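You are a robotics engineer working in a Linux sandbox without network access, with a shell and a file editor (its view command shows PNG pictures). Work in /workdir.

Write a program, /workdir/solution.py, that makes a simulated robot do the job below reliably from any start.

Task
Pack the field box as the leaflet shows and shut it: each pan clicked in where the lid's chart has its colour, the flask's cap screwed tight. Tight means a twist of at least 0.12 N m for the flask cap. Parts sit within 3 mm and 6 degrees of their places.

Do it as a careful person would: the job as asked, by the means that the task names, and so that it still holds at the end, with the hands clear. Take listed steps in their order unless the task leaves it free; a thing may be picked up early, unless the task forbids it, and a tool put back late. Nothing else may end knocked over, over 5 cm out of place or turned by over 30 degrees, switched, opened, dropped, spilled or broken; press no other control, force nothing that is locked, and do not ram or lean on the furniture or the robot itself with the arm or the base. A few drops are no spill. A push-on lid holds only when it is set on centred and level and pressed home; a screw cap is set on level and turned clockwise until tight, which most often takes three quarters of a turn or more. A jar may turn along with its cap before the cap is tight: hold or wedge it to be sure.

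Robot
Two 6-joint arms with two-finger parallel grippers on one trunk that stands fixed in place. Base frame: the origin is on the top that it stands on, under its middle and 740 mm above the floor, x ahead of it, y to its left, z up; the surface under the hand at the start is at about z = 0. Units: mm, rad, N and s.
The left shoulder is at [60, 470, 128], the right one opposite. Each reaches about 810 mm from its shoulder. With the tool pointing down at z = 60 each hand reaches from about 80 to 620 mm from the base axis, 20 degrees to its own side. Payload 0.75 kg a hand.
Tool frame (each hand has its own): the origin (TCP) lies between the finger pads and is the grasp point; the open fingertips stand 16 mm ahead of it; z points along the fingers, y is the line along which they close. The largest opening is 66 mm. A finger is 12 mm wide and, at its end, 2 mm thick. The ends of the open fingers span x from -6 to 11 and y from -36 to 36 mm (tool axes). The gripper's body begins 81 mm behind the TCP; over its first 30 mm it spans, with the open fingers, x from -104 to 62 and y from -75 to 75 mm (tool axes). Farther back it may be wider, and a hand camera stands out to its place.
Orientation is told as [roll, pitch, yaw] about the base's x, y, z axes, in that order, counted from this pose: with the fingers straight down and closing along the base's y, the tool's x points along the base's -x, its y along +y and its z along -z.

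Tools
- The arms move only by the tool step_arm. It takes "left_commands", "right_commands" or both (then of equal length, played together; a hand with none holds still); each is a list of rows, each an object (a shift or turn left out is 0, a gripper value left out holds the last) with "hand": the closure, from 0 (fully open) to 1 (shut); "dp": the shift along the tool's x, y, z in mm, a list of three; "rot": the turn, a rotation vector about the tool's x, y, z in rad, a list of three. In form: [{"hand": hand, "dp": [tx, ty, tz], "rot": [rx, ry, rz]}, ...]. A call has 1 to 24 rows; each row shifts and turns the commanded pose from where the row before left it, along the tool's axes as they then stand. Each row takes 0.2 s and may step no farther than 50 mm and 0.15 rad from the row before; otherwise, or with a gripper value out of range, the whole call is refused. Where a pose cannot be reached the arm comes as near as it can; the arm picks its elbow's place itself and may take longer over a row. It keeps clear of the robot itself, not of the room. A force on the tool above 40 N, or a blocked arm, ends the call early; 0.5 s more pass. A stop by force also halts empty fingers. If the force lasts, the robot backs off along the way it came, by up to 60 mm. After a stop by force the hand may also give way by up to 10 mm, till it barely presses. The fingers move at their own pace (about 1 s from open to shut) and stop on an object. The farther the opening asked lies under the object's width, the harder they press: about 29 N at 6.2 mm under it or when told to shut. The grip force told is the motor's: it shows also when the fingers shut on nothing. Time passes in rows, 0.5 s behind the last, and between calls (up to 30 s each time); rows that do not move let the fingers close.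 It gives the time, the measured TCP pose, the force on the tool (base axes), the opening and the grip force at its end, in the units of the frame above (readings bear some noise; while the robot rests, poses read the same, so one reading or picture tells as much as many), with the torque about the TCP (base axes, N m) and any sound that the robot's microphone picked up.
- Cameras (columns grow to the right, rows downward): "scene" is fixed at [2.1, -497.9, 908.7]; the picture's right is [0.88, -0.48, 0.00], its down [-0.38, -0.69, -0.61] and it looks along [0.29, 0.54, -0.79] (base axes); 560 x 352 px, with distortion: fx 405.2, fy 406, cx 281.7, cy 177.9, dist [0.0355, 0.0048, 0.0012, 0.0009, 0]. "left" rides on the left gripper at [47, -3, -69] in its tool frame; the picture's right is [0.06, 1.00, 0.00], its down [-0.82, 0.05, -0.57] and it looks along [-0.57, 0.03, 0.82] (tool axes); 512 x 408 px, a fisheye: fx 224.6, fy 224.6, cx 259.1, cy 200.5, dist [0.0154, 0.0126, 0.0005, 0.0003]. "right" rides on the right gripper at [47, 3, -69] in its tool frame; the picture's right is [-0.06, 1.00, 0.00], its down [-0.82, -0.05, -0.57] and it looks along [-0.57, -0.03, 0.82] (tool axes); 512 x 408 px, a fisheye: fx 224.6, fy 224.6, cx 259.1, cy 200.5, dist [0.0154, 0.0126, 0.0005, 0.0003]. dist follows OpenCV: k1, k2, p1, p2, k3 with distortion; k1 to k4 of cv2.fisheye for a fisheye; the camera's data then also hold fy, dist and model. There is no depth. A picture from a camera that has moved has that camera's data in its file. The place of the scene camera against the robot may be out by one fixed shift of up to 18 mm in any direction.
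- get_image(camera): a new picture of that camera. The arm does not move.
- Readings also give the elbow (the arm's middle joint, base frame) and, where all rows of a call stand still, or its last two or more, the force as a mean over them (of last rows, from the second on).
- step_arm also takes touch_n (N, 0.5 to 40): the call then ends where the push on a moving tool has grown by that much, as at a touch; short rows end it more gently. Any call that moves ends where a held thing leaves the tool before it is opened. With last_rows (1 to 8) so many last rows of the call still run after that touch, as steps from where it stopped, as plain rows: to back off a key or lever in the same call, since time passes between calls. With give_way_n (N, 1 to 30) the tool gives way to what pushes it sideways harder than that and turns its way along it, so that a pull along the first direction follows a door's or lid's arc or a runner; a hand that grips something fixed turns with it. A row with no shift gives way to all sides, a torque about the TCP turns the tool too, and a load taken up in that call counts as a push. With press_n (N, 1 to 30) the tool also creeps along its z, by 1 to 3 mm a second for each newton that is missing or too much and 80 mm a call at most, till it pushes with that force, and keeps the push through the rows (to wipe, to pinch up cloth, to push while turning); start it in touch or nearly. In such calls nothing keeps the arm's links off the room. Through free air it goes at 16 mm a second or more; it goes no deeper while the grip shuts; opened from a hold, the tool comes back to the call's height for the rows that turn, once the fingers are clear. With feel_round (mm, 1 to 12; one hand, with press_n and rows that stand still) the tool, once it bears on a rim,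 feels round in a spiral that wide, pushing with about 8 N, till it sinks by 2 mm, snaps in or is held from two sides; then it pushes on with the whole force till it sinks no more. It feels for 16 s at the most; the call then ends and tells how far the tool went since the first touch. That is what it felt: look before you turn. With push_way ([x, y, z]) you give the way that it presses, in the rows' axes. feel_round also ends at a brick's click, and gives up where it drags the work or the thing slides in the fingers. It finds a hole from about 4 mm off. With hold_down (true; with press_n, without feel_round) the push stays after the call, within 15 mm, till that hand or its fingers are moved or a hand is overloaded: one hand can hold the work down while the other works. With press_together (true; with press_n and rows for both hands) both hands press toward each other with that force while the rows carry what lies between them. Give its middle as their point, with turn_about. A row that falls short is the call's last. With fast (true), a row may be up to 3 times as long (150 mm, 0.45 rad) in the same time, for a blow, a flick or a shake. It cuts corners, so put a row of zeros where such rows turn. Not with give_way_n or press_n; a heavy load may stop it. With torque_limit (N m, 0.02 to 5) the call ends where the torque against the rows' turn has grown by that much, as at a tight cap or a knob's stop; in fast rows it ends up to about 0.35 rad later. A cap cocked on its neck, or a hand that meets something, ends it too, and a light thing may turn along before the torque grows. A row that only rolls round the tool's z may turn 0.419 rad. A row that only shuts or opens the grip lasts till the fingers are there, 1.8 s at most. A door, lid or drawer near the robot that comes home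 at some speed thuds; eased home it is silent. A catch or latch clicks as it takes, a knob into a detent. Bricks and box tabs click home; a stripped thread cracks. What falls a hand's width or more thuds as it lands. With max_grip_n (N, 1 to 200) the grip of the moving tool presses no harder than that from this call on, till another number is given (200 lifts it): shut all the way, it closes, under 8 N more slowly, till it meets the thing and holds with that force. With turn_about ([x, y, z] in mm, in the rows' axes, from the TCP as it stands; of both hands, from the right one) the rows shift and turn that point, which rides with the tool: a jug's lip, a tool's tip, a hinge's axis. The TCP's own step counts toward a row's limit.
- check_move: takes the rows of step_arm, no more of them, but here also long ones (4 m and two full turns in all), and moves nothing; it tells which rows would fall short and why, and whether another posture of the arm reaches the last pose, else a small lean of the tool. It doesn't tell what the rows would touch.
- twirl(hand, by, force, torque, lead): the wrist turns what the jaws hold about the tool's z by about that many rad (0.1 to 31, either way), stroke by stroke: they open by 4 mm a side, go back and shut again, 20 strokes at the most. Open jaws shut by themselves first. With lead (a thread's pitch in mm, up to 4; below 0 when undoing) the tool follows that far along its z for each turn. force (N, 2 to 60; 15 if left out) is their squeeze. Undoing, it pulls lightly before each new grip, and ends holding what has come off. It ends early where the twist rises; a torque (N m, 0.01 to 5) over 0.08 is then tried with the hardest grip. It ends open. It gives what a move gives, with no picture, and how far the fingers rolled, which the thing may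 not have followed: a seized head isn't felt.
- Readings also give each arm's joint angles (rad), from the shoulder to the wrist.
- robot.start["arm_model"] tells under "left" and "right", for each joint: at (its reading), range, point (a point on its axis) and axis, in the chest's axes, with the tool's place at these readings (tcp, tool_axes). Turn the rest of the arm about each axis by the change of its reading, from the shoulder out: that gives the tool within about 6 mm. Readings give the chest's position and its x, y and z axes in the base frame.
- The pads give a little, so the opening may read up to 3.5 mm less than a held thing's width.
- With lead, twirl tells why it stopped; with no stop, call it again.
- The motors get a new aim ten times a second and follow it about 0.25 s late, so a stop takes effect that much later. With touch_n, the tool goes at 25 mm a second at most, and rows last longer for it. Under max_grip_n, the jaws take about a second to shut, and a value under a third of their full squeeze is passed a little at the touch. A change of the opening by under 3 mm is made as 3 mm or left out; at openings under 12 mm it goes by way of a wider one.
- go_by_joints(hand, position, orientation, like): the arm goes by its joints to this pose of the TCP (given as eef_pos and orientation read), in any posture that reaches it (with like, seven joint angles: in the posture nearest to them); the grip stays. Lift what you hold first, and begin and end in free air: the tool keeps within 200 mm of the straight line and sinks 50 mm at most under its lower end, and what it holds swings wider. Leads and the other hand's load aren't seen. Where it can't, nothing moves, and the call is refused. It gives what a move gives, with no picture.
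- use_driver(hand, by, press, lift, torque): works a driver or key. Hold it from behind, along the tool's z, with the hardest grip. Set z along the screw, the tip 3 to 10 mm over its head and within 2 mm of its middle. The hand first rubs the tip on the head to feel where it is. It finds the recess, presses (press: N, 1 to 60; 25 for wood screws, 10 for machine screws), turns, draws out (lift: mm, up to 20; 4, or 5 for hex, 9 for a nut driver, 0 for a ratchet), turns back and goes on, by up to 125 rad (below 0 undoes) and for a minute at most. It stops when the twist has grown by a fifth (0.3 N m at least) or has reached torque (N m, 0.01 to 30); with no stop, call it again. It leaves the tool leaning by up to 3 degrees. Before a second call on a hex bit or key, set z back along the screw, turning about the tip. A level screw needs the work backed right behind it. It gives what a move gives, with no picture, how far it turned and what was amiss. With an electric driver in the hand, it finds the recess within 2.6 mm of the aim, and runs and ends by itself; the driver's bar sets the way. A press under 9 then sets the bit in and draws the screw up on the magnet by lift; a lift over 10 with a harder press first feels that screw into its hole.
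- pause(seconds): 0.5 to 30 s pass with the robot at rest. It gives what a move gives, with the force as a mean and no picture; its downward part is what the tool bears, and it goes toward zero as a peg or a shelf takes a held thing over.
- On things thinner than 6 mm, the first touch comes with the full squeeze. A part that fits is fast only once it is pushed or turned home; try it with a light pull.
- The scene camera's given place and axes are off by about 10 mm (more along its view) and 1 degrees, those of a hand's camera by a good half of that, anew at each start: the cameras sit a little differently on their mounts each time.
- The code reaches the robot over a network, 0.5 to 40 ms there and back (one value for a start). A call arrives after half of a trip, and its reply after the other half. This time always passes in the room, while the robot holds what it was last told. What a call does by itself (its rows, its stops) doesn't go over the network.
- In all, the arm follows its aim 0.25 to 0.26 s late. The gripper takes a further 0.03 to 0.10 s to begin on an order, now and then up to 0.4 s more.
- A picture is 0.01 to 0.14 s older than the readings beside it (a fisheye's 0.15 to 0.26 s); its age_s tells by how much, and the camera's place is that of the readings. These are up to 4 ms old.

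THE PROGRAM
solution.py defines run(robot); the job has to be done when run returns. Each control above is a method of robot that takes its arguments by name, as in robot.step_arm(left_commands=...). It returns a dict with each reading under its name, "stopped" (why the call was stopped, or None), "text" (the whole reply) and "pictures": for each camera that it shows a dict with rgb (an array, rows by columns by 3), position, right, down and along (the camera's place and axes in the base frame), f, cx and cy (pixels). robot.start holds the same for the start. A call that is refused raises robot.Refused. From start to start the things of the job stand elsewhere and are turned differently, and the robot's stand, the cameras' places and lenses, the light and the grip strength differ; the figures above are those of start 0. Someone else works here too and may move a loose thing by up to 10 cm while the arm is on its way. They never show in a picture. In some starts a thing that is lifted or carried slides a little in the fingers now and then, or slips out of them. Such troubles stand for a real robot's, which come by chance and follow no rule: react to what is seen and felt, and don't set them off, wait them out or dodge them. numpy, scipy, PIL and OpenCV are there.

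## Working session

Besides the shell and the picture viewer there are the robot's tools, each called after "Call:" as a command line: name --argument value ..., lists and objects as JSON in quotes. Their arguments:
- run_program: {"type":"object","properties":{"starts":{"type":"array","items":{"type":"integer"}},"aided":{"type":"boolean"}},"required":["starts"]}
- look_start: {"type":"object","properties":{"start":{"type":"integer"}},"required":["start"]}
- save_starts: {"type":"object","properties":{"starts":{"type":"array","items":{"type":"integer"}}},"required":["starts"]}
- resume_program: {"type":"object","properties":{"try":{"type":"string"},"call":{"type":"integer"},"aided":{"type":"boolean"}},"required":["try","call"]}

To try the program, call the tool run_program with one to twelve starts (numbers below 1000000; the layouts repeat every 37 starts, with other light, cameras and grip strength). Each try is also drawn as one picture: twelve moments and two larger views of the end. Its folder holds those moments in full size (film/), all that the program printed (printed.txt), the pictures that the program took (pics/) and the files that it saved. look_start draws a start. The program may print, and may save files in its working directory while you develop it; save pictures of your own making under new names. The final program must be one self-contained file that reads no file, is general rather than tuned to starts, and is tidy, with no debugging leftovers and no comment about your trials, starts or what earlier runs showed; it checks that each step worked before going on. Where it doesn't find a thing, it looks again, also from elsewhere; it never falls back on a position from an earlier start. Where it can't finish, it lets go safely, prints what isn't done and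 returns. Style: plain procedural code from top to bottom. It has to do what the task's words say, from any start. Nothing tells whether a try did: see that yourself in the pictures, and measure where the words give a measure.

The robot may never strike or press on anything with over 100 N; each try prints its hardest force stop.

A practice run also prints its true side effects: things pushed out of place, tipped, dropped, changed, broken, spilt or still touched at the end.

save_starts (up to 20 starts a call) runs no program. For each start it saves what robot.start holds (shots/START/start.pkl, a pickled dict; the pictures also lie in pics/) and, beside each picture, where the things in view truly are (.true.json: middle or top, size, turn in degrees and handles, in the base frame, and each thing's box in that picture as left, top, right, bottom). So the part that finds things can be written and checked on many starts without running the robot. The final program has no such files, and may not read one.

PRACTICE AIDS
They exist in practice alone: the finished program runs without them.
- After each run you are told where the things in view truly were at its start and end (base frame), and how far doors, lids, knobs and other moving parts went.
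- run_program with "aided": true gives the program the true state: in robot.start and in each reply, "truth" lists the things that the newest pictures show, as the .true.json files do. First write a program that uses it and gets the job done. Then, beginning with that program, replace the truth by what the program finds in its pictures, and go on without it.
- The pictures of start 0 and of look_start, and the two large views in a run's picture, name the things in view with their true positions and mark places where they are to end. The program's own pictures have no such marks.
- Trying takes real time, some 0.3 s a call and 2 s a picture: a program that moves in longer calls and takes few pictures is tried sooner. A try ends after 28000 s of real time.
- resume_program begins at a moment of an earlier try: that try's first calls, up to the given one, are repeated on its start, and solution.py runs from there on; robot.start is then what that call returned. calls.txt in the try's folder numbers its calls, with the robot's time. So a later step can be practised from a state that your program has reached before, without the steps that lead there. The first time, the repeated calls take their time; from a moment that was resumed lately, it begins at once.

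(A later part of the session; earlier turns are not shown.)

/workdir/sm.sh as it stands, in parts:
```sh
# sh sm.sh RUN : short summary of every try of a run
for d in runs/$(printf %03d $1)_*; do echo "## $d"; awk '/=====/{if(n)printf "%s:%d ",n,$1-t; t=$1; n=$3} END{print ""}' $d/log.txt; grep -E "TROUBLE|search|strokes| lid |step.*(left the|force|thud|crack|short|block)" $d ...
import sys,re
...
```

```bash
cd /workdir && cat devlog.py; for d in runs/04[678]_*; do echo "== $d"; grep " after " $d/log.txt | sed -e 's/array//g; s/np.float64//g; s/  */ /g' | cut -c1-120; done
```

```text
import pickle, time
LOG = open('log.txt', 'w')
np.set_printoptions(precision=2, suppress=True, linewidth=220)
def note(*a):
    print('%6.1f' % W['reply']['time'], *[('%.2f' % x if isinstance(x, float) else x) for x in a], file=LOG, flush=True)
def dump(name):
    pickle.dump({k: v for k, v in W.items() if k != 'robot'}, open(name + '.pkl', 'wb'))
_look = look
def look(hand):
    r = W["robot"].get_image(camera=hand); p = r["pictures"][hand]
    v = view_of(hand, p, W["reply"]); n = W['n'] = W.get('n', -1) + 1
    v['truth'] = W['truth'] = r.get('truth')
    keep = {k: x for k, x in W.items() if k not in ('robot', 'reply', 'views')}
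    pickle.dump({'pic': p, 'r': {k: x for k, x in W['reply'].items() if k != 'pictures'}, 'truth': r.get('truth'), 'hand': hand, 'W': keep}, open('V_%d.pkl' % n, 'wb'))
    note('look', n, hand, tips(hand)[:3, 3])
    return v
def truth(name):
    for t in W.get('truth') or []:
        if name in t['name']:
            b = [x for x in W['truth'] if x['name'] == 'field box']
            c = apply(inv(flat(*b[0]['centre'][:2], np.radians(b[0]['yaw']))), t['centre']) if b else None
            return t['centre'], t['yaw'], t['tilt'], t['foot_top_z'], c
DEG = [1, 1, 1, 57.3, 57.3, 57.3]
_command = command
MOT = open('motion.pkl', 'wb')
def command(hand, angles, **o):
    import sys
    f = sys._getframe(1); who = []
    while f and len(who) < 5: who.append(f.f_code.co_name); f = f.f_back
    rec = dict(hand=hand, q0=read_joints(hand, W['reply']), a0=backward(SHOULDER[hand], W[hand]['aim']), aims=np.array(angles) - offsets(hand), t0=W['reply']['time'], sag=W[hand]['sag'], play=W[hand]['play'], who=who, o=o, held=W[hand]['held'] and W[hand]['held'][0])
    try:
        return _command(hand, angles, **o)
    finally:
        rec.update(q1=read_joints(hand, W['reply']), t1=W['reply']['time'], force=force_on(hand), torque=W['reply'][hand + '_torque'], stopped=W['reply']['stopped'])
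        pickle.dump(rec, MOT); MOT.flush()
def tilt_of(T): return np.arccos(np.clip(abs(T[2, 2]), 0, 1))
== runs/046_start12
 108.9 after lemon pan 1.00 [-0. 0. 0.09 0.06 0.2 0.96] ([300.0, 124.0, 12.0], -93.0, 0, [5.0, 18.0], ([-100.04, 40.12, 
 143.6 after tangerine pan 1.00 [-0.12 0.22 0.66 -0.16 -0.08 -0.03] ([298.0, 97.0, 12.0], -94.0, 0, [5.0, 18.0], ([-72.9
 176.2 after vermilion pan 1.00 [-0.04 0.07 0.12 0.06 0.07 -0.23] ([296.0, 71.0, 12.0], -94.0, 0, [5.0, 18.0], ([-45.89,
 216.0 after opera pan 1.00 [ 0.16 -0.25 0.74 0.28 0.22 0.22] ([294.0, 44.0, 12.0], -94.0, 0, [5.0, 18.0], ([-18.89, 40.
 249.4 after mauve pan 1.00 [ 0.08 -0.05 -0.49 0.92 -0.15 0.03] ([291.0, 18.0, 12.0], -94.0, 0, [5.0, 18.0], ([ 7.26, 39
 280.9 after azure pan 1.00 [ 0.21 0.17 -0.94 -0.5 -0.05 0.28] ([248.0, 128.0, 12.0], -93.0, 0, [5.0, 18.0], ([-100.47, 
 355.4 after lagoon pan 1.00 [-0.04 0.25 -1.16 -0.87 0.08 0.08] ([247.0, 101.0, 12.0], -94.0, 0, [5.0, 18.0], ([-72.47, 
 389.3 after leaf green pan 1.00 [ 0.15 -0.46 -1.6 0.87 -0. 0.33] ([247.0, 74.0, 12.0], -94.0, 0, [5.0, 18.0], ([-46.47,
 425.7 after earth brown pan 1.00 [ 0.06 -0.25 -0.7 0.52 0.02 0.29] ([245.0, 47.0, 12.0], -94.0, 0, [5.0, 18.0], ([-18.3
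 466.7 after black pan 1.00 [ 0.01 -0.44 -2.36 1.88 0.07 -0.17] None
 517.7 after flask 0.99 [-1.15 0.74 0.35 0.87 0.74 0.01] ([288.0, -78.0, 19.0], 176.0, 0, [5.0, 32.0], ([103.37, 41.31, 
 558.6 after cap 0.74 [-0.37 -0.06 0.37 0.35 0.35 -0.08] None
 745.8 after sponge 0.91 [-0.22 -0.44 -0.74 0.25 -1.19 0.77] ([235.0, -76.0, 16.0], -93.0, 0, [5.0, 27.0], ([105.07, -11
 792.1 after tube 1.00 [ 1.66 -0.15 0.1 0.18 -0.59 -0.45] ([277.0, -30.0, 13.0], -95.0, 5, [4.0, 22.0], ([56.18, 27.99, 
 833.6 after brush 0.94 [-1.33 -0.19 -3.01 -0.73 0.92 -0.03] ([204.0, 77.0, 16.0], -94.0, 3, [10.0, 21.0], ([-45.46, -52
 877.9 after eraser 0.96 [-0.65 -0. -0.34 2.24 0.53 0.38] ([193.0, -52.0, 13.0], -94.0, 0, [5.0, 21.0], ([ 83.99, -54.27
 922.2 after insert 0.97 [ 0.78 -0.83 -0.21 0.32 -0.43 -0.12] ([272.0, 74.0, 24.0], -94.0, 0, [18.0, 29.0], ([-47.21, 15
 929.4 after flask 0.74 [-0.71 0.57 0.16 0.07 0.94 -1.04] ([288.0, -78.0, 19.0], 174.0, 0, [5.0, 32.0], ([103.3 , 42.31,
 929.4 after sponge 0.96 [-0.98 -2.03 -1.67 -2.78 -0.24 1.08] ([234.0, -75.0, 16.0], -93.0, 0, [5.0, 27.0], ([104.07, -1
 929.4 after tube 1.00 [ 2.04 -0.55 -0. -0.2 -0.18 -1.69] ([277.0, -30.0, 13.0], -95.0, 5, [4.0, 22.0], ([56.18, 27.99, 
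 929.4 after brush 0.98 [-0.44 -0.46 -1. 0.1 -0.79 0.2 ] ([204.0, 77.0, 16.0], -94.0, 3, [10.0, 21.0], ([-45.46, -52.3 ,
 929.4 after eraser 1.00 [-0.39 -0.51 1.9 -0.1 -0.08 0.1 ] ([193.0, -52.0, 13.0], -94.0, 0, [5.0, 21.0], ([ 83.99, -54.2
 929.4 after insert 0.87 [-0.16 -0.58 1.03 -1.17 0.97 -0.32] ([272.0, 74.0, 24.0], -94.0, 0, [18.0, 29.0], ([-47.21, 15.
== runs/046_start14
 131.8 after lemon pan 1.00 [ 0.36 0.11 0.68 0.1 -0.28 0.32] ([340.0, 179.0, 12.0], -81.0, 0, [5.0, 18.0], ([-99.95, 40.
 170.4 after tangerine pan 1.00 [-0.23 0.14 0.53 -0.31 0.22 0.38] ([345.0, 151.0, 12.0], -81.0, 0, [5.0, 18.0], ([-72.5 
 197.6 after vermilion pan 1.00 [-0.12 0.07 0.24 -0.13 0.01 -0.03] ([350.0, 124.0, 12.0], -81.0, 0, [5.0, 18.0], ([-46.2
 234.4 after opera pan 1.00 [ 0.26 -0.18 0.52 0.23 -0.07 0.15] ([354.0, 97.0, 12.0], -81.0, 0, [5.0, 18.0], ([-18.9 , 40
 271.1 after mauve pan 1.00 [-0.14 -0.01 -0.15 0.12 0.41 -0.34] ([358.0, 70.0, 12.0], -82.0, 0, [5.0, 18.0], ([ 8.39, 40
 303.5 after azure pan 1.00 [ 0.24 0.11 -0.53 -0.27 -0.13 -0.15] ([292.0, 170.0, 12.0], -81.0, 0, [5.0, 18.0], ([-100.7 
 345.6 after lagoon pan 1.00 [-0.04 0.1 -0.6 -0.36 -0.08 -0.3 ] ([297.0, 142.0, 12.0], -81.0, 0, [5.0, 18.0], ([-73.41, 
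 375.2 after leaf green pan 1.00 [ 0.13 -0.18 -0.85 0.45 0.02 -0.12] ([302.0, 114.0, 12.0], -81.0, 0, [5.0, 18.0], ([-46
 407.3 after earth brown pan 1.00 [ 0.1 -0.15 -0.64 0.4 -0. 0.33] ([306.0, 87.0, 12.0], -81.0, 0, [5.0, 18.0], ([-18.82,
 431.5 after black pan 1.00 [ 0. 0.16 -1.3 -0.95 -0.07 -0.09] None
 469.2 after flask 0.92 [ 0.37 -0.8 0.37 -1.15 -0.28 -0.3 ] ([377.0, -26.0, 19.0], -81.0, 0, [5.0, 32.0], ([103.89, 42.2
 516.6 after cap 1.00 [-0.37 -0.21 1.62 0.5 0.39 1.47] None
 687.3 after sponge 0.83 [ 0.83 -0.27 -1.37 -0.5 0.12 0.11] ([322.0, -34.0, 16.0], -82.0, 0, [5.0, 27.0], ([103.19, -13.
 740.5 after tube 1.00 [ 4.08 0.1 1.77 -0.65 -1.56 -0.91] ([357.0, 19.0, 14.0], -82.0, 2, [5.0, 23.0], ([56.32, 29.55, 1
 774.9 after tube 1.00 [ 0.67 -0.37 -0.27 0.44 -0.6 0.04] ([354.0, 17.0, 13.0], -82.0, 5, [4.0, 22.0], ([57.82, 26.28, 1
 827.4 after brush 0.98 [ 0.22 -0.23 -2.08 0.44 -0.22 -0.07] ([261.0, 106.0, 15.0], -81.0, 8, [9.0, 22.0], ([-44.63, -51
 861.6 after eraser 1.00 [ 1.41 -0.02 -0.51 0.03 -0.22 0.36] ([278.0, -23.0, 13.0], -81.0, 0, [5.0, 21.0], ([ 85.44, -55
 906.8 after insert 1.00 [ 0.16 -1.05 -0.01 -0.17 0.18 -0.07] ([328.0, 118.0, 24.0], -82.0, 0, [18.0, 29.0], ([-46. , 16
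 917.6 after flask 0.79 [-1.73 -1.76 0.32 -0.15 0.14 -3.71] ([376.0, -27.0, 19.0], -83.0, 0, [5.0, 32.0], ([104.72, 41.1
 917.6 after sponge 0.85 [ 0.42 -0.64 -0.96 -1.46 -0.13 2.31] ([322.0, -34.0, 16.0], -82.0, 0, [5.0, 27.0], ([103.19, -1
 917.6 after tube 0.97 [ 0.74 -0.43 -0.34 0.55 -0.2 1.08] ([354.0, 17.0, 13.0], -82.0, 5, [4.0, 22.0], ([57.82, 26.28, 1
 917.6 after brush 0.98 [ 0.06 -0.22 -0.44 0.01 -0.63 -0.01] ([261.0, 106.0, 15.0], -81.0, 9, [9.0, 22.0], ([-44.63, -51
 917.6 after eraser 0.85 [ 0.97 -0.38 0.59 0.01 0.04 0. ] ([278.0, -23.0, 13.0], -81.0, 0, [5.0, 21.0], ([ 85.44, -55.04
 917.6 after insert 0.98 [-0.06 -0.67 0.7 -0.62 0.53 -0.34] ([328.0, 118.0, 24.0], -82.0, 0, [18.0, 29.0], ([-46. , 16.4
== runs/046_start18
 122.3 after lemon pan 1.00 [-0.06 0.16 0.55 -0.06 -0.11 0.25] ([389.0, 66.0, 12.0], 13.0, 0, [5.0, 18.0], ([-99.46, 40.
 167.6 after tangerine pan 1.00 [-0.04 -0.17 0.52 0.1 -0.33 -0.02] ([364.0, 60.0, 12.0], -167.0, 0, [5.0, 18.0], ([-72.7
 207.1 after vermilion pan 1.00 [ 0.05 -0.06 0.1 -0.07 0. 1.19] ([337.0, 60.0, 12.0], 16.0, 0, [5.0, 18.0], ([-46.83, 39
 244.4 after opera pan 1.00 [ 0.14 -0.04 0.42 -0.36 0.09 -0.48] ([310.0, 55.0, 12.0], -166.0, 0, [5.0, 18.0], ([-19.21, 
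 282.3 after mauve pan 1.00 [-0.11 0.01 -0.06 0.31 -0.02 -0.04] ([284.0, 48.0, 12.0], -165.0, 0, [5.0, 18.0], ([ 8.68, 4
 319.4 after azure pan 1.00 [ 0.11 0.1 -0.32 0.14 -0.04 -0.25] ([375.0, 125.0, 12.0], -165.0, 0, [5.0, 18.0], ([-100.11,
 349.9 after lagoon pan 1.00 [-0.01 0.01 -0.2 0.15 -0.25 0.22] ([348.0, 118.0, 12.0], -165.0, 0, [5.0, 18.0], ([-72.22, 
 381.0 after leaf green pan 1.00 [ 0.05 0.18 -0.79 -0.08 0.04 0.24] ([322.0, 111.0, 12.0], -165.0, 0, [5.0, 18.0], ([-46
 410.7 after earth brown pan 1.00 [ 0.08 -0.13 -0.1 -0.63 0.09 0.02] ([297.0, 104.0, 12.0], -165.0, 0, [5.0, 18.0], ([-1
 438.8 after black pan 1.00 [-0.06 -0. -1.15 1.01 0.1 -0.46] None
 483.5 after flask 0.83 [-0.61 0.78 -0.26 0.22 0.56 -0.09] ([191.0, 23.0, 19.0], 15.0, 0, [5.0, 32.0], ([104.27, 41.42, 
 544.7 after cap 0.80 [ 0.51 0.29 0.79 0.66 0.2 -0.63] None
 714.7 after sponge 0.98 [ 1.09 0.65 -0.14 0.31 -1.02 -0.39] ([177.0, 74.0, 16.0], 15.0, 0, [5.0, 27.0], ([104.6 , -11.4
 767.6 after tube 1.00 [-1.3 -0.2 1.37 -0.03 -0.34 0.39] ([233.0, 52.0, 13.0], -165.0, 5, [4.0, 22.0], ([55.77, 25.26, 1
1035.9 after brush 0.99 [-0.92 -0.22 -1.88 0.09 -0.07 -0.13] ([311.0, 152.0, 16.0], -166.0, 33, [8.0, 23.0], ([-44.11, -
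1081.5 after eraser 0.96 [-0.11 0.3 0.44 1.27 -0.66 0.08] ([185.0, 122.0, 13.0], 15.0, 0, [5.0, 21.0], ([ 85.41, -54.27,
1135.7 after insert 1.00 [-0.03 0.47 0.14 -0.29 0.13 -0.07] ([329.0, 88.0, 24.0], -166.0, 0, [18.0, 29.0], ([-46.09, 13.
1151.0 after flask 0.80 [ 0.21 1.27 -0.31 0.12 -0.54 -1.75] ([191.0, 24.0, 19.0], 13.0, 0, [5.0, 32.0], ([103.29, 42.27,
1151.0 after sponge 0.58 [ 1.16 1.34 -1.15 0.08 -0.41 5.54] ([177.0, 76.0, 16.0], 14.0, 0, [5.0, 27.0], ([104.3 , -11.58
1153.4 after sponge 0.77 [ 0.07 0.58 -0.9 0.39 0.28 -0.75] ([177.0, 76.0, 16.0], 14.0, 0, [5.0, 27.0], ([104.3 , -11.58,
1153.4 after tube 1.00 [-0.36 0.1 -0.53 0.11 -0.37 0.9 ] ([233.0, 52.0, 13.0], -165.0, 5, [4.0, 22.0], ([55.77, 25.26, 1
1153.4 after brush 0.98 [-0.46 -0.12 -0.61 -0.14 -1.08 0.01] ([311.0, 152.0, 16.0], -166.0, 33, [8.0, 23.0], ([-44.11, -
1153.4 after eraser 1.00 [ 0.18 0.08 0.03 1.42 -0.21 0.11] ([185.0, 122.0, 13.0], 15.0, 0, [5.0, 21.0], ([ 85.41, -54.27
1153.4 after insert 0.82 [-0.08 0.65 0.23 -0.18 0.23 -0.11] ([329.0, 88.0, 24.0], -166.0, 0, [18.0, 29.0], ([-46.09, 13.
== runs/046_start5
 142.0 after lemon pan 1.00 [-0.27 -0.1 0.22 -0.21 0.15 -0.1 ] ([141.0, 100.0, 12.0], -12.0, 0, [5.0, 18.0], ([-99.53, 4
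 189.3 after tangerine pan 1.00 [ 0.09 -0.02 0.14 0.19 -0.11 -0.78] ([169.0, 92.0, 12.0], 167.0, 0, [5.0, 18.0], ([-72.8
 226.8 after vermilion pan 1.00 [ 0.02 -0.01 0.01 -0.02 -0.11 -0.68] ([196.0, 86.0, 12.0], -12.0, 0, [5.0, 18.0], ([-46.
 266.0 after opera pan 1.00 [ 0.1 -0.07 0.16 0.23 -0.06 -0.15] ([223.0, 80.0, 12.0], 168.0, 0, [5.0, 18.0], ([-18.72, 39
 306.4 after mauve pan 1.00 [ 0.03 -0.06 0.22 0.1 -0.03 0.21] ([249.0, 75.0, 12.0], 168.0, 0, [5.0, 18.0], ([ 7.75, 40.5
 343.7 after azure pan 1.00 [-0.08 -0.05 0.13 -0.14 0.09 -0.07] ([133.0, 48.0, 12.0], 168.0, 0, [5.0, 18.0], ([-100.1 , 
 393.6 after lagoon pan 1.00 [ 0.09 -0.03 -0.32 0.39 -0.15 -0.28] ([160.0, 41.0, 12.0], 168.0, 0, [5.0, 18.0], ([-73.42,
 438.2 after leaf green pan 1.00 [-0.07 0.05 -0.45 -0.5 0.09 0.24] ([187.0, 36.0, 12.0], 169.0, 0, [5.0, 18.0], ([-45.97
 486.4 after earth brown pan 1.00 [-0.06 0.03 -0.34 -0.34 -0.1 -0.2 ] ([214.0, 29.0, 12.0], 169.0, 0, [5.0, 18.0], ([-19
 634.9 after black pan 1.00 [ 0.1 -0.21 -0.77 1.26 -0.19 0.84] None
 771.3 after flask 0.98 [-0.37 -0.37 -0.75 -0.55 1.72 -0.59] ([346.0, 55.0, 19.0], -101.0, 0, [5.0, 32.0], ([104.76, 42.
 848.4 after cap 1.00 [ 0.27 0.66 1.56 0.58 -0.39 2.69] None
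1037.9 after sponge 0.77 [-0.78 0.5 -1.82 0.81 -0.21 0.82] ([335.0, 5.0, 16.0], -10.0, 0, [5.0, 27.0], ([104.85, -12.99,
1078.4 after tube 1.00 [ 1.52 0.47 1.08 -1.23 -0.93 1.18] ([293.0, 53.0, 13.0], -10.0, 5, [4.0, 22.0], ([55.15, 26.99, 1
1113.9 after brush 0.96 [ 0.87 0.41 -2.02 -0.17 0.19 -0.19] ([183.0, -8.0, 15.0], -10.0, 9, [9.0, 22.0], ([-42.58, -52.1
1161.7 after eraser 1.00 [-0.39 0.84 0.07 -0.42 0.49 0.24] ([308.0, -31.0, 13.0], -10.0, 0, [5.0, 21.0], ([ 84.51, -53.1
1226.0 after insert 0.93 [-0.19 -0.59 0.4 -0.01 -0.26 -0.03] ([192.0, 59.0, 24.0], -10.0, 0, [18.0, 29.0], ([-45.36, 15.
1235.8 after flask 0.68 [ 0.07 -1.5 0.51 -0.18 0.39 -0.62] ([344.0, 59.0, 19.0], -102.0, 0, [5.0, 32.0], ([104.33, 41.75
1235.8 after sponge 0.77 [-0.5 0.48 -0.77 0.31 -0.02 -0.03] ([335.0, 5.0, 16.0], -10.0, 0, [5.0, 27.0], ([104.85, -12.99
1235.8 after tube 1.00 [ 1.19 0.44 -0. 0.27 -0.01 1.23] ([293.0, 53.0, 13.0], -10.0, 5, [4.0, 22.0], ([55.15, 26.99, 13.
1235.8 after brush 0.99 [ 1.78 -0.01 -1.29 -0.09 -0.92 0.08] ([183.0, -8.0, 15.0], -10.0, 9, [9.0, 22.0], ([-42.58, -52.
1235.8 after eraser 0.98 [ 0.55 -0.49 -1.82 -2.02 -0.07 -0.63] ([308.0, -31.0, 13.0], -10.0, 0, [5.0, 21.0], ([ 84.51, -
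1235.8 after insert 1.00 [-0.67 -0.38 0.3 0.02 0.38 -0.05] ([192.0, 59.0, 24.0], -10.0, 0, [18.0, 29.0], ([-45.36, 15.36
== runs/047_start16
 122.1 after lemon pan 1.00 [ 0.13 0.15 0.45 -0.14 0.12 0.17] ([379.0, 6.0, 12.0], 179.0, 0, [5.0, 18.0], ([-99.72, 40.2
 164.2 after tangerine pan 1.00 [-0.17 -0.19 0.68 0.08 -0.28 -0.12] ([353.0, 6.0, 12.0], 178.0, 0, [5.0, 18.0], ([-72.39
 196.7 after vermilion pan 1.00 [ 0.14 -0.03 0.39 -0.28 -0.1 -0.02] ([327.0, 5.0, 12.0], -2.0, 0, [5.0, 18.0], ([-45.44,
 233.1 after opera pan 1.00 [ 0.26 0.01 0.81 -0.23 0.12 -0.04] ([301.0, 6.0, 12.0], 178.0, 0, [5.0, 18.0], ([-19.39, 39.
 270.8 after mauve pan 1.00 [-0.16 0.01 0.11 -0.15 0.05 0.24] ([274.0, 7.0, 12.0], 179.0, 0, [5.0, 18.0], ([ 7.63, 39.29
 308.2 after azure pan 1.00 [0.1 0.06 0.44 0.74 0.07 0.3 ] ([383.0, 53.0, 12.0], 178.0, 0, [5.0, 18.0], ([-99.69, -10.49
 339.9 after lagoon pan 1.00 [-0.06 -0.05 0.23 -0.33 0.1 0.11] ([358.0, 53.0, 12.0], 178.0, 0, [5.0, 18.0], ([-73.71, -9
 370.5 after leaf green pan 1.00 [ 0.08 0.08 -0.3 0.13 -0.28 0.29] ([331.0, 54.0, 12.0], 178.0, 0, [5.0, 18.0], ([-45.69
 401.0 after earth brown pan 1.00 [ 0.06 -0.03 -0.14 -0.14 -0.12 0.32] ([305.0, 55.0, 12.0], 178.0, 0, [5.0, 18.0], ([-1
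 430.1 after black pan 1.00 [ 0.01 -0.01 -0.86 -0.21 -0.04 -0.72] None
 475.6 after flask 0.98 [ 0.97 -0.15 0.59 -0.27 -0.04 -0.24] ([180.0, 9.0, 19.0], -3.0, 0, [5.0, 32.0], ([104.64, 40.68,
 553.0 after cap 0.91 [-0.8 -0.33 1.3 0.25 -0.91 1.27] None
 717.2 after sponge 0.88 [-0.3 0.66 -1.19 0.3 -0.6 1.15] ([183.0, 63.0, 16.0], -2.0, 0, [5.0, 27.0], ([103.7 , -10.59, 1
 766.9 after tube 1.00 [ 1.21 -0.1 0.72 -0.17 -0.34 -0.25] ([229.0, 22.0, 13.0], 177.0, 5, [4.0, 22.0], ([55.61, 27.95, 
 870.4 after brush 1.00 [-2.25 -0.2 -2.15 -0. -0.77 -0.19] ([334.0, 97.0, 15.0], 177.0, 13, [9.0, 22.0], ([-45.32, -52.4
 904.3 after eraser 1.00 [ 0.16 0.18 -0.06 1.33 -0.3 0.13] ([204.0, 105.0, 13.0], -3.0, 0, [5.0, 21.0], ([ 84.92, -53.63
 942.4 after insert 0.99 [-0.26 -0.31 0.09 0.05 -0.65 -0.26] ([332.0, 30.0, 24.0], -3.0, 0, [18.0, 29.0], ([-46.83, 14.5
< truncated lines 155-246 >
...44 0.89 0.05 -0.15] None
 496.2 after flask 0.98 [-0.44 0.68 0.38 1.36 -0.01 -0.12] ([327.0, -45.0, 19.0], 172.0, 0, [5.0, 32.0], ([104.32, 40.92
 540.8 after cap 0.84 [ 0.25 -0.02 1.21 0.38 0.06 -0.61] None
 717.7 after sponge 0.96 [-0.03 0.22 -0.43 0.56 -1.02 -0.16] ([276.0, -36.0, 16.0], -98.0, 0, [5.0, 27.0], ([104.77, -12
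 762.7 after tube 1.00 [ 0.76 0.28 0.2 -0.12 -0.96 0.28] ([321.0, 8.0, 13.0], -98.0, 5, [4.0, 22.0], ([54.93, 25.9 , 13.
 801.6 after brush 0.95 [ 0.19 0.4 -1.93 -0.13 0.42 -0.06] ([257.0, 116.0, 16.0], -98.0, 6, [9.0, 22.0], ([-43.11, -52.5
 842.1 after eraser 0.98 [-0.25 0.04 -0.67 0.67 -0.17 -0.25] ([237.0, -10.0, 13.0], -98.0, 0, [5.0, 21.0], ([ 84.45, -54
 886.0 after insert 1.00 [ 0.16 0.58 -0.2 -1.27 -0.18 0.07] ([323.0, 110.0, 24.0], -98.0, 0, [18.0, 29.0], ([-46.36, 13.
 898.1 after flask 0.65 [ 1.54 1.35 -0.43 -0.19 -0.3 1.44] ([330.0, -42.0, 19.0], 171.0, 0, [5.0, 32.0], ([103.19, 41.77
 898.1 after sponge 0.87 [-0.84 -0.32 -1.12 -1.31 -0.28 1.87] ([276.0, -36.0, 16.0], -98.0, 0, [5.0, 27.0], ([104.77, -1
 898.1 after tube 1.00 [ 0.73 0.31 -0.23 0.46 -0.22 1.86] ([321.0, 8.0, 13.0], -98.0, 5, [4.0, 22.0], ([54.93, 25.9 , 13
 898.1 after brush 0.97 [ 1.04 0.62 -0.68 -0.04 -0.37 0.09] ([257.0, 116.0, 16.0], -98.0, 6, [9.0, 22.0], ([-43.11, -52.
 898.1 after eraser 0.85 [-0.82 -0.41 0.39 0.15 0.06 -0.28] ([237.0, -10.0, 13.0], -98.0, 0, [5.0, 21.0], ([ 84.45, -54.
 898.1 after insert 0.94 [-0.17 0.79 0.66 -0.5 0.49 -0.2 ] ([323.0, 110.0, 24.0], -98.0, 0, [18.0, 29.0], ([-46.36, 13.6
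== runs/048_start11
 117.4 after lemon pan 1.00 [ 0.02 -0.07 0.11 -0.02 0.11 -0.25] ([152.0, 76.0, 12.0], 2.0, 0, [5.0, 18.0], ([-100.68, 39
 156.3 after tangerine pan 1.00 [ 0.06 -0. -0.04 -0.13 -0.1 -0.45] ([180.0, 76.0, 12.0], -178.0, 0, [5.0, 18.0], ([-72.6
 195.1 after vermilion pan 1.00 [ 0.1 -0.02 -0.38 0.32 -0.05 -0.08] ([207.0, 77.0, 12.0], -178.0, 0, [5.0, 18.0], ([-45.
 230.0 after opera pan 1.00 [-0.26 0.2 0.62 -0.21 0.09 -0.23] ([234.0, 78.0, 12.0], -178.0, 0, [5.0, 18.0], ([-18.63, 39
 283.1 after mauve pan 1.00 [-0.05 0.03 -0.19 -0.47 -0.18 0.68] ([260.0, 81.0, 12.0], -177.0, 0, [5.0, 18.0], ([ 8.14, 4
 325.7 after azure pan 1.00 [-0.19 0.01 -1.02 0.01 -0. -0.4 ] ([155.0, 26.0, 12.0], -178.0, 0, [5.0, 18.0], ([-99.6, -8.
 365.4 after lagoon pan 1.00 [ 0.12 -0.06 -0.09 -0.17 -0.08 0.42] ([182.0, 27.0, 12.0], -177.0, 0, [5.0, 18.0], ([-72.58
 404.2 after leaf green pan 1.00 [-0.11 0.25 -0.96 -0.17 -0.14 0.09] ([208.0, 30.0, 12.0], -178.0, 0, [5.0, 18.0], ([-46
 442.3 after earth brown pan 1.00 [-0.09 0.19 -0.93 -0.48 -0.09 0.04] ([234.0, 30.0, 12.0], -178.0, 0, [5.0, 18.0], ([-1
 498.3 after black pan 1.00 [ 0.1 -0.19 -1.72 1.37 0.14 -0.53] None
 541.4 after flask 0.97 [ 0.17 -0.47 0.33 0.39 -0.12 0.11] ([357.0, 85.0, 19.0], -88.0, 0, [5.0, 32.0], ([104.51, 41.38,
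 603.6 after cap 0.73 [ 0.05 0.21 1.8 0.09 -0.63 -1.05] None
 810.2 after sponge 1.00 [ 0.34 0.96 -0.61 0.92 -0.35 0.58] ([358.0, 32.0, 16.0], 3.0, 0, [5.0, 27.0], ([103.62, -12.62,
 928.1 after tube 1.00 [ 0.82 -0.54 -0.59 -0.05 -0.33 -1.18] ([309.0, 70.0, 13.0], 1.0, 5, [4.0, 22.0], ([55.98, 27.06, 
 966.8 after brush 0.95 [-1.43 -0.14 -2.54 -0.28 -0.03 -0.09] ([209.0, -13.0, 15.0], 2.0, 13, [9.0, 22.0], ([-46.86, -52
1007.0 after eraser 0.96 [ 0.19 -0.08 0.16 -1.46 0.04 -0.04] ([341.0, -9.0, 13.0], 2.0, 0, [5.0, 21.0], ([ 85.2 , -53.01
1061.7 after insert 0.93 [ 0.07 -0.44 0.06 -0.46 -0.5 -0.08] ([207.0, 54.0, 24.0], 2.0, 0, [18.0, 29.0], ([-46.52, 14.63
1071.3 after flask 0.74 [ 1.51 -0.14 0.46 -0.8 -0.17 -0.12] ([356.0, 87.0, 19.0], -89.0, 0, [5.0, 32.0], ([103.54, 42.41
1071.3 after sponge 0.81 [ 0.03 0.88 -0.87 0.23 -0.03 -0.24] ([358.0, 32.0, 16.0], 3.0, 0, [5.0, 27.0], ([103.62, -12.62
1071.3 after tube 1.00 [ 0.86 -0.48 -0.47 0.63 -0.02 -0.18] ([309.0, 70.0, 13.0], 1.0, 5, [4.0, 22.0], ([55.98, 27.06, 1
1071.3 after brush 0.95 [-2.74 -0.85 -1.6 -0.18 -1.52 0.24] ([209.0, -13.0, 15.0], 2.0, 13, [9.0, 22.0], ([-46.86, -52.4
1071.3 after eraser 0.98 [ 1.68 -1.29 -1.79 -2.15 -0.21 -0.54] ([341.0, -9.0, 13.0], 2.0, 0, [5.0, 21.0], ([ 85.2 , -53.
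1071.3 after insert 1.00 [-0.49 -0.23 0.38 0.31 0.67 -0.05] ([207.0, 54.0, 24.0], 2.0, 0, [18.0, 29.0], ([-46.52, 14.63,
== runs/048_start13
 101.2 after lemon pan 1.00 [-0.16 0.1 0.28 -0.21 0.21 0.39] ([374.0, -25.0, 12.0], -18.0, 0, [5.0, 18.0], ([-100.26, 39
 138.2 after tangerine pan 1.00 [-0.17 0.17 0.59 -0.2 -0.08 -0.09] ([348.0, -17.0, 12.0], 162.0, 0, [5.0, 18.0], ([-72.1
 172.6 after vermilion pan 1.00 [ 0.09 -0.1 0.37 -0.18 -0.01 0.25] ([323.0, -7.0, 12.0], 162.0, 0, [5.0, 18.0], ([-45.55
 207.7 after opera pan 1.00 [-0.11 0.01 0.62 0.38 -0.19 0.01] ([297.0, 1.0, 12.0], 162.0, 0, [5.0, 18.0], ([-18.35, 40.3
 242.9 after mauve pan 1.00 [-0.14 0.04 0.25 -0.2 0.04 -0.46] ([272.0, 10.0, 12.0], 162.0, 0, [5.0, 18.0], ([ 8.21, 39.4
 280.4 after azure pan 1.00 [ 0.03 0.05 0.3 -0.26 -0.06 0.24] ([390.0, 24.0, 12.0], 162.0, 0, [5.0, 18.0], ([-99.69, -10
 323.1 after lagoon pan 1.00 [-0.07 0.13 -0.26 0.08 -0.17 0.26] ([364.0, 32.0, 12.0], 162.0, 0, [5.0, 18.0], ([-73.44, -
 367.4 after leaf green pan 1.00 [ 0.07 -0.1 0.11 0.03 0.08 0.39] ([338.0, 41.0, 12.0], 162.0, 0, [5.0, 18.0], ([-46.24,
 399.4 after earth brown pan 1.00 [ 0.02 0.01 -0.11 -0.02 -0.13 -0.17] ([313.0, 49.0, 12.0], 162.0, 0, [5.0, 18.0], ([-1
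 433.1 after black pan 1.00 [-0.03 0.17 -0.98 -1.01 -0.16 -0.18] None
 480.9 after flask 0.99 [-0.2 0.12 -0.9 -0.37 0.72 0.33] ([180.0, 37.0, 19.0], 72.0, 0, [5.0, 32.0], ([104.05, 42.22, 19
 531.9 after cap 0.76 [ 0.49 -0.79 1.27 0.25 -0.07 -1.61] None
 720.5 after sponge 1.00 [-0.66 1.41 -0.58 -0.13 0.36 -0.85] ([199.0, 89.0, 16.0], -19.0, 0, [5.0, 27.0], ([103.2, -11. 
 761.1 after tube 1.00 [ 0.52 0.62 -0.17 -0.26 -0.3 -0.32] ([232.0, 38.0, 13.0], 160.0, 5, [4.0, 22.0], ([55.4 , 26.48, 
 846.1 after brush 0.96 [ 1.38 0.15 -2.29 -0.37 0.33 -0.37] ([350.0, 81.0, 15.0], 161.0, 36, [8.0, 23.0], ([-42.17, -52.
 898.1 after eraser 1.00 [ 0.17 0.3 -0.14 0.69 -0.63 0.64] ([230.0, 124.0, 13.0], -19.0, 0, [5.0, 21.0], ([ 85.29, -54.1
 940.5 after insert 0.97 [ 0.37 1.25 0.44 -0.53 0.61 0.04] ([331.0, 15.0, 24.0], -19.0, 0, [18.0, 29.0], ([-45.7 , 15.99
 954.3 after flask 0.77 [ 2.45 -0.96 0.74 -0.3 -0.13 -4.62] ([181.0, 39.0, 19.0], 70.0, 0, [5.0, 32.0], ([103.94, 42.14,
 954.3 after sponge 0.94 [-1.17 2.54 -1.1 3.2 1.1 0.05] ([199.0, 89.0, 16.0], -19.0, 0, [5.0, 27.0], ([103.2, -11. , 16.
 954.3 after tube 1.00 [ 0.84 0.45 -0.44 -0.51 -0.19 -1.05] ([232.0, 38.0, 13.0], 160.0, 5, [4.0, 22.0], ([55.4 , 26.48,
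 954.3 after brush 0.97 [ 1.88 0.41 -0.8 -0.05 0.03 -0.1 ] ([350.0, 81.0, 15.0], 161.0, 36, [8.0, 23.0], ([-42.17, -52.6
 954.3 after eraser 1.00 [ 0.16 0.27 1.02 -0.02 0.01 -0.07] ([230.0, 124.0, 13.0], -19.0, 0, [5.0, 21.0], ([ 85.29, -54.
 954.3 after insert 0.80 [ 0.85 1.24 0.18 0.44 -0.69 -0.1 ] ([331.0, 15.0, 24.0], -19.0, 0, [18.0, 29.0], ([-45.7 , 15.9
== runs/048_start26
 109.5 after lemon pan 1.00 [-0.17 0.18 0.93 -0.08 -0.2 0.31] ([334.0, 171.0, 12.0], -91.0, 0, [5.0, 18.0], ([-100.72, 4
 136.3 after tangerine pan 1.00 [-0.13 0.16 0.7 -0.32 -0.06 0.14] ([335.0, 145.0, 12.0], -91.0, 0, [5.0, 18.0], ([-73.72
 175.3 after vermilion pan 1.00 [-0.2 0.08 0.58 0.04 0.02 0.01] ([335.0, 117.0, 12.0], 89.0, 0, [5.0, 18.0], ([-45.71, 4
 213.0 after opera pan 1.00 [ 0.27 -0.16 0.76 0.34 0.02 -0.21] ([334.0, 90.0, 12.0], -92.0, 0, [5.0, 18.0], ([-18.7 , 39
 245.3 after mauve pan 1.00 [-0.08 -0.02 -0.13 0.22 0.12 0.06] ([334.0, 63.0, 12.0], -91.0, 0, [5.0, 18.0], ([ 8.3 , 40.
 280.5 after azure pan 1.00 [ 0.12 -0.03 -0.12 -0.11 -0.05 -0.06] ([286.0, 173.0, 12.0], -91.0, 0, [5.0, 18.0], ([-100.8
 321.1 after lagoon pan 1.00 [-0.03 0.13 -0.49 -0.1 0.02 0.01] ([285.0, 146.0, 12.0], -91.0, 0, [5.0, 18.0], ([-73.83, -
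 360.4 after leaf green pan 1.00 [ 0.09 0.04 -0.68 -0.56 0.06 0.25] ([285.0, 119.0, 12.0], -91.0, 0, [5.0, 18.0], ([-46.
 399.1 after earth brown pan 1.00 [ 0.02 0.02 -0.16 0.29 -0.04 -0.25] ([284.0, 91.0, 12.0], -91.0, 0, [5.0, 18.0], ([-18
 452.5 after black pan 1.00 [ 0.03 -0.14 -1.36 1.05 -0.08 0.17] None
 492.9 after flask 0.83 [-1.6 -0.4 -0.24 -0.24 2.6 -0.01] ([333.0, -34.0, 19.0], -91.0, 0, [5.0, 32.0], ([104.3 , 40.83,
 545.6 after cap 1.00 [ 0.21 -0.86 2.5 0.23 -0.02 -0.55] None
 705.3 after sponge 0.96 [-0.98 -0.31 -0.45 -0.39 1.03 0.36] ([281.0, -32.0, 16.0], -91.0, 0, [5.0, 27.0], ([105.23, -12
 750.5 after tube 1.00 [ 0.83 0.22 0.56 -0.57 -1.35 -0.01] ([320.0, 17.0, 13.0], -92.0, 5, [4.0, 22.0], ([55.56, 25.97, 
 790.2 after brush 0.99 [-0.25 -0.15 -1.95 0.23 -0.01 -0.1 ] ([243.0, 119.0, 15.0], -91.0, 13, [9.0, 22.0], ([-45.09, -5
 834.4 after eraser 1.00 [-0.52 0.74 -0.33 -0.45 -0.11 0.02] ([240.0, -10.0, 13.0], -91.0, 0, [5.0, 21.0], ([ 83.95, -53
 871.7 after insert 1.00 [ 0.72 -0.29 0.27 -0.18 0.13 0.13] ([311.0, 119.0, 24.0], -91.0, 0, [18.0, 29.0], ([-46.27, 15.
 887.3 after flask 0.72 [ 0.8 -2.13 0.29 -0.49 0.26 2.7 ] ([335.0, -32.0, 19.0], -92.0, 0, [5.0, 32.0], ([104.29, 41.83,
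 887.3 after sponge 0.94 [-1.11 -0.75 -1.14 -2.2 -0.16 2.11] ([281.0, -32.0, 16.0], -91.0, 0, [5.0, 27.0], ([105.23, -12
 887.3 after tube 1.00 [ 0.41 0.05 -0.28 0.62 -0.24 0.67] ([320.0, 17.0, 13.0], -92.0, 5, [4.0, 22.0], ([55.56, 25.97, 1
 887.3 after brush 1.00 [-0.96 -0.11 -0.69 0.09 -0.57 -0.01] ([243.0, 119.0, 15.0], -91.0, 13, [9.0, 22.0], ([-45.09, -5
 887.3 after eraser 0.85 [-0.84 0.86 0.44 0.13 0.04 -0.14] ([240.0, -10.0, 13.0], -91.0, 0, [5.0, 21.0], ([ 83.95, -53.5
 887.3 after insert 1.00 [ 0.39 0.12 0.79 -0.66 0.51 -0.01] ([311.0, 119.0, 24.0], -91.0, 0, [18.0, 29.0], ([-46.27, 15.
== runs/048_start31
 146.8 after lemon pan 1.00 [-0.02 0.16 0.63 -0.11 -0.12 0.94] ([304.0, 109.0, 12.0], 85.0, 0, [5.0, 18.0], ([-99.6, 38.
 183.3 after tangerine pan 1.00 [-0.09 0.12 0.31 -0.07 0.13 0.45] ([302.0, 82.0, 12.0], -95.0, 0, [5.0, 18.0], ([-72.54,
 212.8 after vermilion pan 1.00 [-0.05 0.13 0.23 0.01 0.11 0.17] ([300.0, 56.0, 12.0], 84.0, 0, [5.0, 18.0], ([-46.47, 4
 270.7 after opera pan 1.00 [ 0.05 -0.04 0.54 -0.22 -0.03 -0.18] ([297.0, 29.0, 12.0], -96.0, 0, [5.0, 18.0], ([-19.31, 
 313.8 after mauve pan 1.00 [ 0.05 -0.02 0. -0.01 -0.02 -0.14] ([295.0, 1.0, 12.0], -96.0, 0, [5.0, 18.0], ([ 7.86, 40.0
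 348.8 after azure pan 1.00 [ 0.33 -0.1 0.25 0.07 -0.13 0.26] ([256.0, 113.0, 12.0], -95.0, 0, [5.0, 18.0], ([-99.45, -1
 383.5 after lagoon pan 1.00 [ 0. 0.08 -0.12 -0.01 -0.37 -0.07] ([253.0, 87.0, 12.0], -96.0, 0, [5.0, 18.0], ([-73.28, -
 413.5 after leaf green pan 1.00 [ 0.16 -0.13 -0.54 0.27 -0.08 0.38] ([252.0, 59.0, 12.0], -96.0, 0, [5.0, 18.0], ([-46.
 450.2 after earth brown pan 1.00 [ 0.14 -0.03 -0.18 0.21 -0.06 0.19] ([250.0, 32.0, 12.0], -96.0, 0, [5.0, 18.0], ([-19
 486.4 after black pan 1.00 [-0.04 -0.07 -1.61 0.22 0.18 0.06] None
 538.1 after flask 0.99 [ 0.2 0.26 -1.01 0.69 0.36 -0.04] ([289.0, -95.0, 19.0], 174.0, 0, [5.0, 32.0], ([104.17, 42.12,
 574.4 after cap 0.81 [ 0.71 0.36 1.21 0.47 0.75 -0.51] None
 731.9 after sponge 0.88 [-0.71 0.4 -0.24 0.06 0.79 0.88] ([235.0, -89.0, 16.0], -95.0, 0, [5.0, 27.0], ([103.85, -12.21
 772.9 after tube 1.00 [ 0.3 -0.16 0.65 -0.32 -0.45 0.31] ([278.0, -44.0, 13.0], -96.0, 5, [4.0, 22.0], ([55.59, 25.95, 
 823.1 after brush 0.95 [ 0.19 0.28 -2.7 -0.02 0.91 -0.06] ([211.0, 62.0, 16.0], -96.0, 2, [10.0, 21.0], ([-42.82, -51.7
 864.0 after eraser 0.91 [-0.4 0.98 1.02 1.84 0.56 -0.21] ([196.0, -65.0, 13.0], -95.0, 0, [5.0, 21.0], ([ 85.05, -53.4 
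 908.9 after insert 1.00 [ 0.47 -0.16 0.38 0.09 -0.87 -0.02] ([278.0, 59.0, 24.0], -96.0, 0, [18.0, 29.0], ([-46.84, 15.
 916.1 after flask 0.82 [-0.5 1. 0.4 0.12 0.18 0.23] ([290.0, -93.0, 19.0], 174.0, 0, [5.0, 32.0], ([103.07, 43.01, 19. 
 916.1 after sponge 0.96 [-0.73 -0.11 -0.84 -1.46 -0.65 0.69] ([235.0, -89.0, 16.0], -95.0, 0, [5.0, 27.0], ([104.84, -1
 916.1 after tube 1.00 [ 0.67 -0.26 -0.34 -0.34 -0.2 0.3 ] ([278.0, -44.0, 13.0], -96.0, 5, [4.0, 22.0], ([55.59, 25.95,
 916.1 after brush 0.96 [ 0.8 0.16 -1.32 0.24 -0.8 0.18] ([211.0, 62.0, 16.0], -96.0, 3, [10.0, 21.0], ([-42.82, -51.76,
 916.1 after eraser 1.00 [ 0.19 0.75 0.65 2.21 -0.05 0.37] ([196.0, -65.0, 13.0], -95.0, 0, [5.0, 21.0], ([ 85.05, -53.4
 916.1 after insert 0.84 [-0.65 0.13 1.02 -1.52 0.78 -0.21] ([278.0, 59.0, 24.0], -96.0, 0, [18.0, 29.0], ([-46.84, 15.1
== runs/048_start32
 139.0 after lemon pan 1.00 [ 0.12 0.02 -0.03 0.06 -0.27 -0.15] ([341.0, 189.0, 12.0], -90.0, 0, [5.0, 18.0], ([-101., 3
 172.4 after tangerine pan 1.00 [-0.17 0.2 0.5 0.03 -0. 0.16] ([341.0, 162.0, 12.0], -90.0, 0, [5.0, 18.0], ([-74., 39.,
 205.0 after vermilion pan 1.00 [ 0.08 -0.02 0.02 -0.17 -0.04 0.35] ([342.0, 135.0, 12.0], -90.0, 0, [5.0, 18.0], ([-46.
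 241.2 after opera pan 1.00 [ 0.22 -0.24 0.62 0.1 0.12 0.29] ([342.0, 107.0, 12.0], -90.0, 0, [5.0, 18.0], ([-19., 40., 
 289.0 after mauve pan 1.00 [-0.08 -0.04 -0.46 0.56 0.35 0.15] ([342.0, 81.0, 12.0], -90.0, 0, [5.0, 18.0], ([ 7., 40., 
 326.9 after azure pan 1.00 [ 0.23 0.11 -1.03 -0.69 -0. 0.45] ([291.0, 187.0, 12.0], -89.0, 0, [5.0, 18.0], ([-100., -11
 369.9 after lagoon pan 1.00 [-0.13 0.29 -1.46 -0.89 0.27 0.82] ([292.0, 161.0, 12.0], -89.0, 0, [5.0, 18.0], ([-73., -1
 413.5 after leaf green pan 1.00 [ 0.03 -0.44 -2. 0.73 -0.06 0.64] ([292.0, 134.0, 12.0], -89.0, 0, [5.0, 18.0], ([-46.,
 450.1 after earth brown pan 1.00 [ 0.06 -0.23 -1.24 1.04 0.08 0.39] ([292.0, 107.0, 12.0], -90.0, 0, [5.0, 18.0], ([-19
 479.7 after black pan 1.00 [-0.04 0.36 -2.51 -1.92 -0.26 -0.07] None
 529.4 after flask 0.93 [-0.02 0.09 0.18 0.13 -0.93 -0.13] ([343.0, -16.0, 19.0], -90.0, 0, [5.0, 32.0], ([105., 42., 19
 580.9 after cap 0.93 [ 0.55 -0.4 1.7 0.9 0.09 0.12] None
 756.5 after sponge 0.94 [ 0.28 -0.47 -0.84 0.46 -1.17 0.47] ([294.0, -14.0, 16.0], -89.0, 0, [5.0, 27.0], ([104.83, -10
 802.6 after tube 1.00 [-0.61 -0.78 0.77 0.01 -0.31 -0.81] ([327.0, 36.0, 13.0], -90.0, 5, [4.0, 22.0], ([57., 25., 13.]
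 840.4 after brush 0.96 [-0.78 -0.21 -2.2 0.3 -0.12 -0.16] ([249.0, 138.0, 16.0], -90.0, 4, [10.0, 21.0], ([-45., -53., 
 886.4 after eraser 0.96 [-0.58 -0.16 0.08 -0.81 0.48 0.29] ([248.0, 9.0, 13.0], -90.0, 0, [5.0, 21.0], ([ 84., -54., 13
 929.0 after insert 1.00 [-0.32 -0.41 -0.13 -0.34 0.36 -0.46] ([317.0, 139.0, 24.0], -90.0, 0, [18.0, 29.0], ([-46., 15.
 940.4 after flask 0.81 [ 1.59 -1.5 0.74 0.16 0.33 -0.77] ([344.0, -11.0, 19.0], -91.0, 0, [5.0, 32.0], ([104., 42., 19.
 940.4 after sponge 0.73 [-0.45 -1.3 -0.89 -1.07 -0.17 2.29] ([290.0, -11.0, 16.0], -90.0, 0, [5.0, 27.0], ([104., -12.,
 940.4 after tube 0.95 [-0.05 -1.04 -0.31 0.65 -0.35 0.03] ([327.0, 36.0, 13.0], -90.0, 5, [4.0, 22.0], ([57., 25., 13.]
 940.4 after brush 1.00 [-1.26 -0.3 -0.42 -0.03 -0.3 -0.06] ([249.0, 138.0, 16.0], -90.0, 4, [10.0, 21.0], ([-45., -53.,
 940.4 after eraser 0.87 [-0.79 -0.07 0.69 0.03 0.01 -0.28] ([248.0, 9.0, 13.0], -90.0, 0, [5.0, 21.0], ([ 84., -54., 13
 940.4 after insert 1.00 [-0.67 -0.25 0.4 -1.44 0.51 -0.56] ([317.0, 139.0, 24.0], -90.0, 0, [18.0, 29.0], ([-46., 15., 
```

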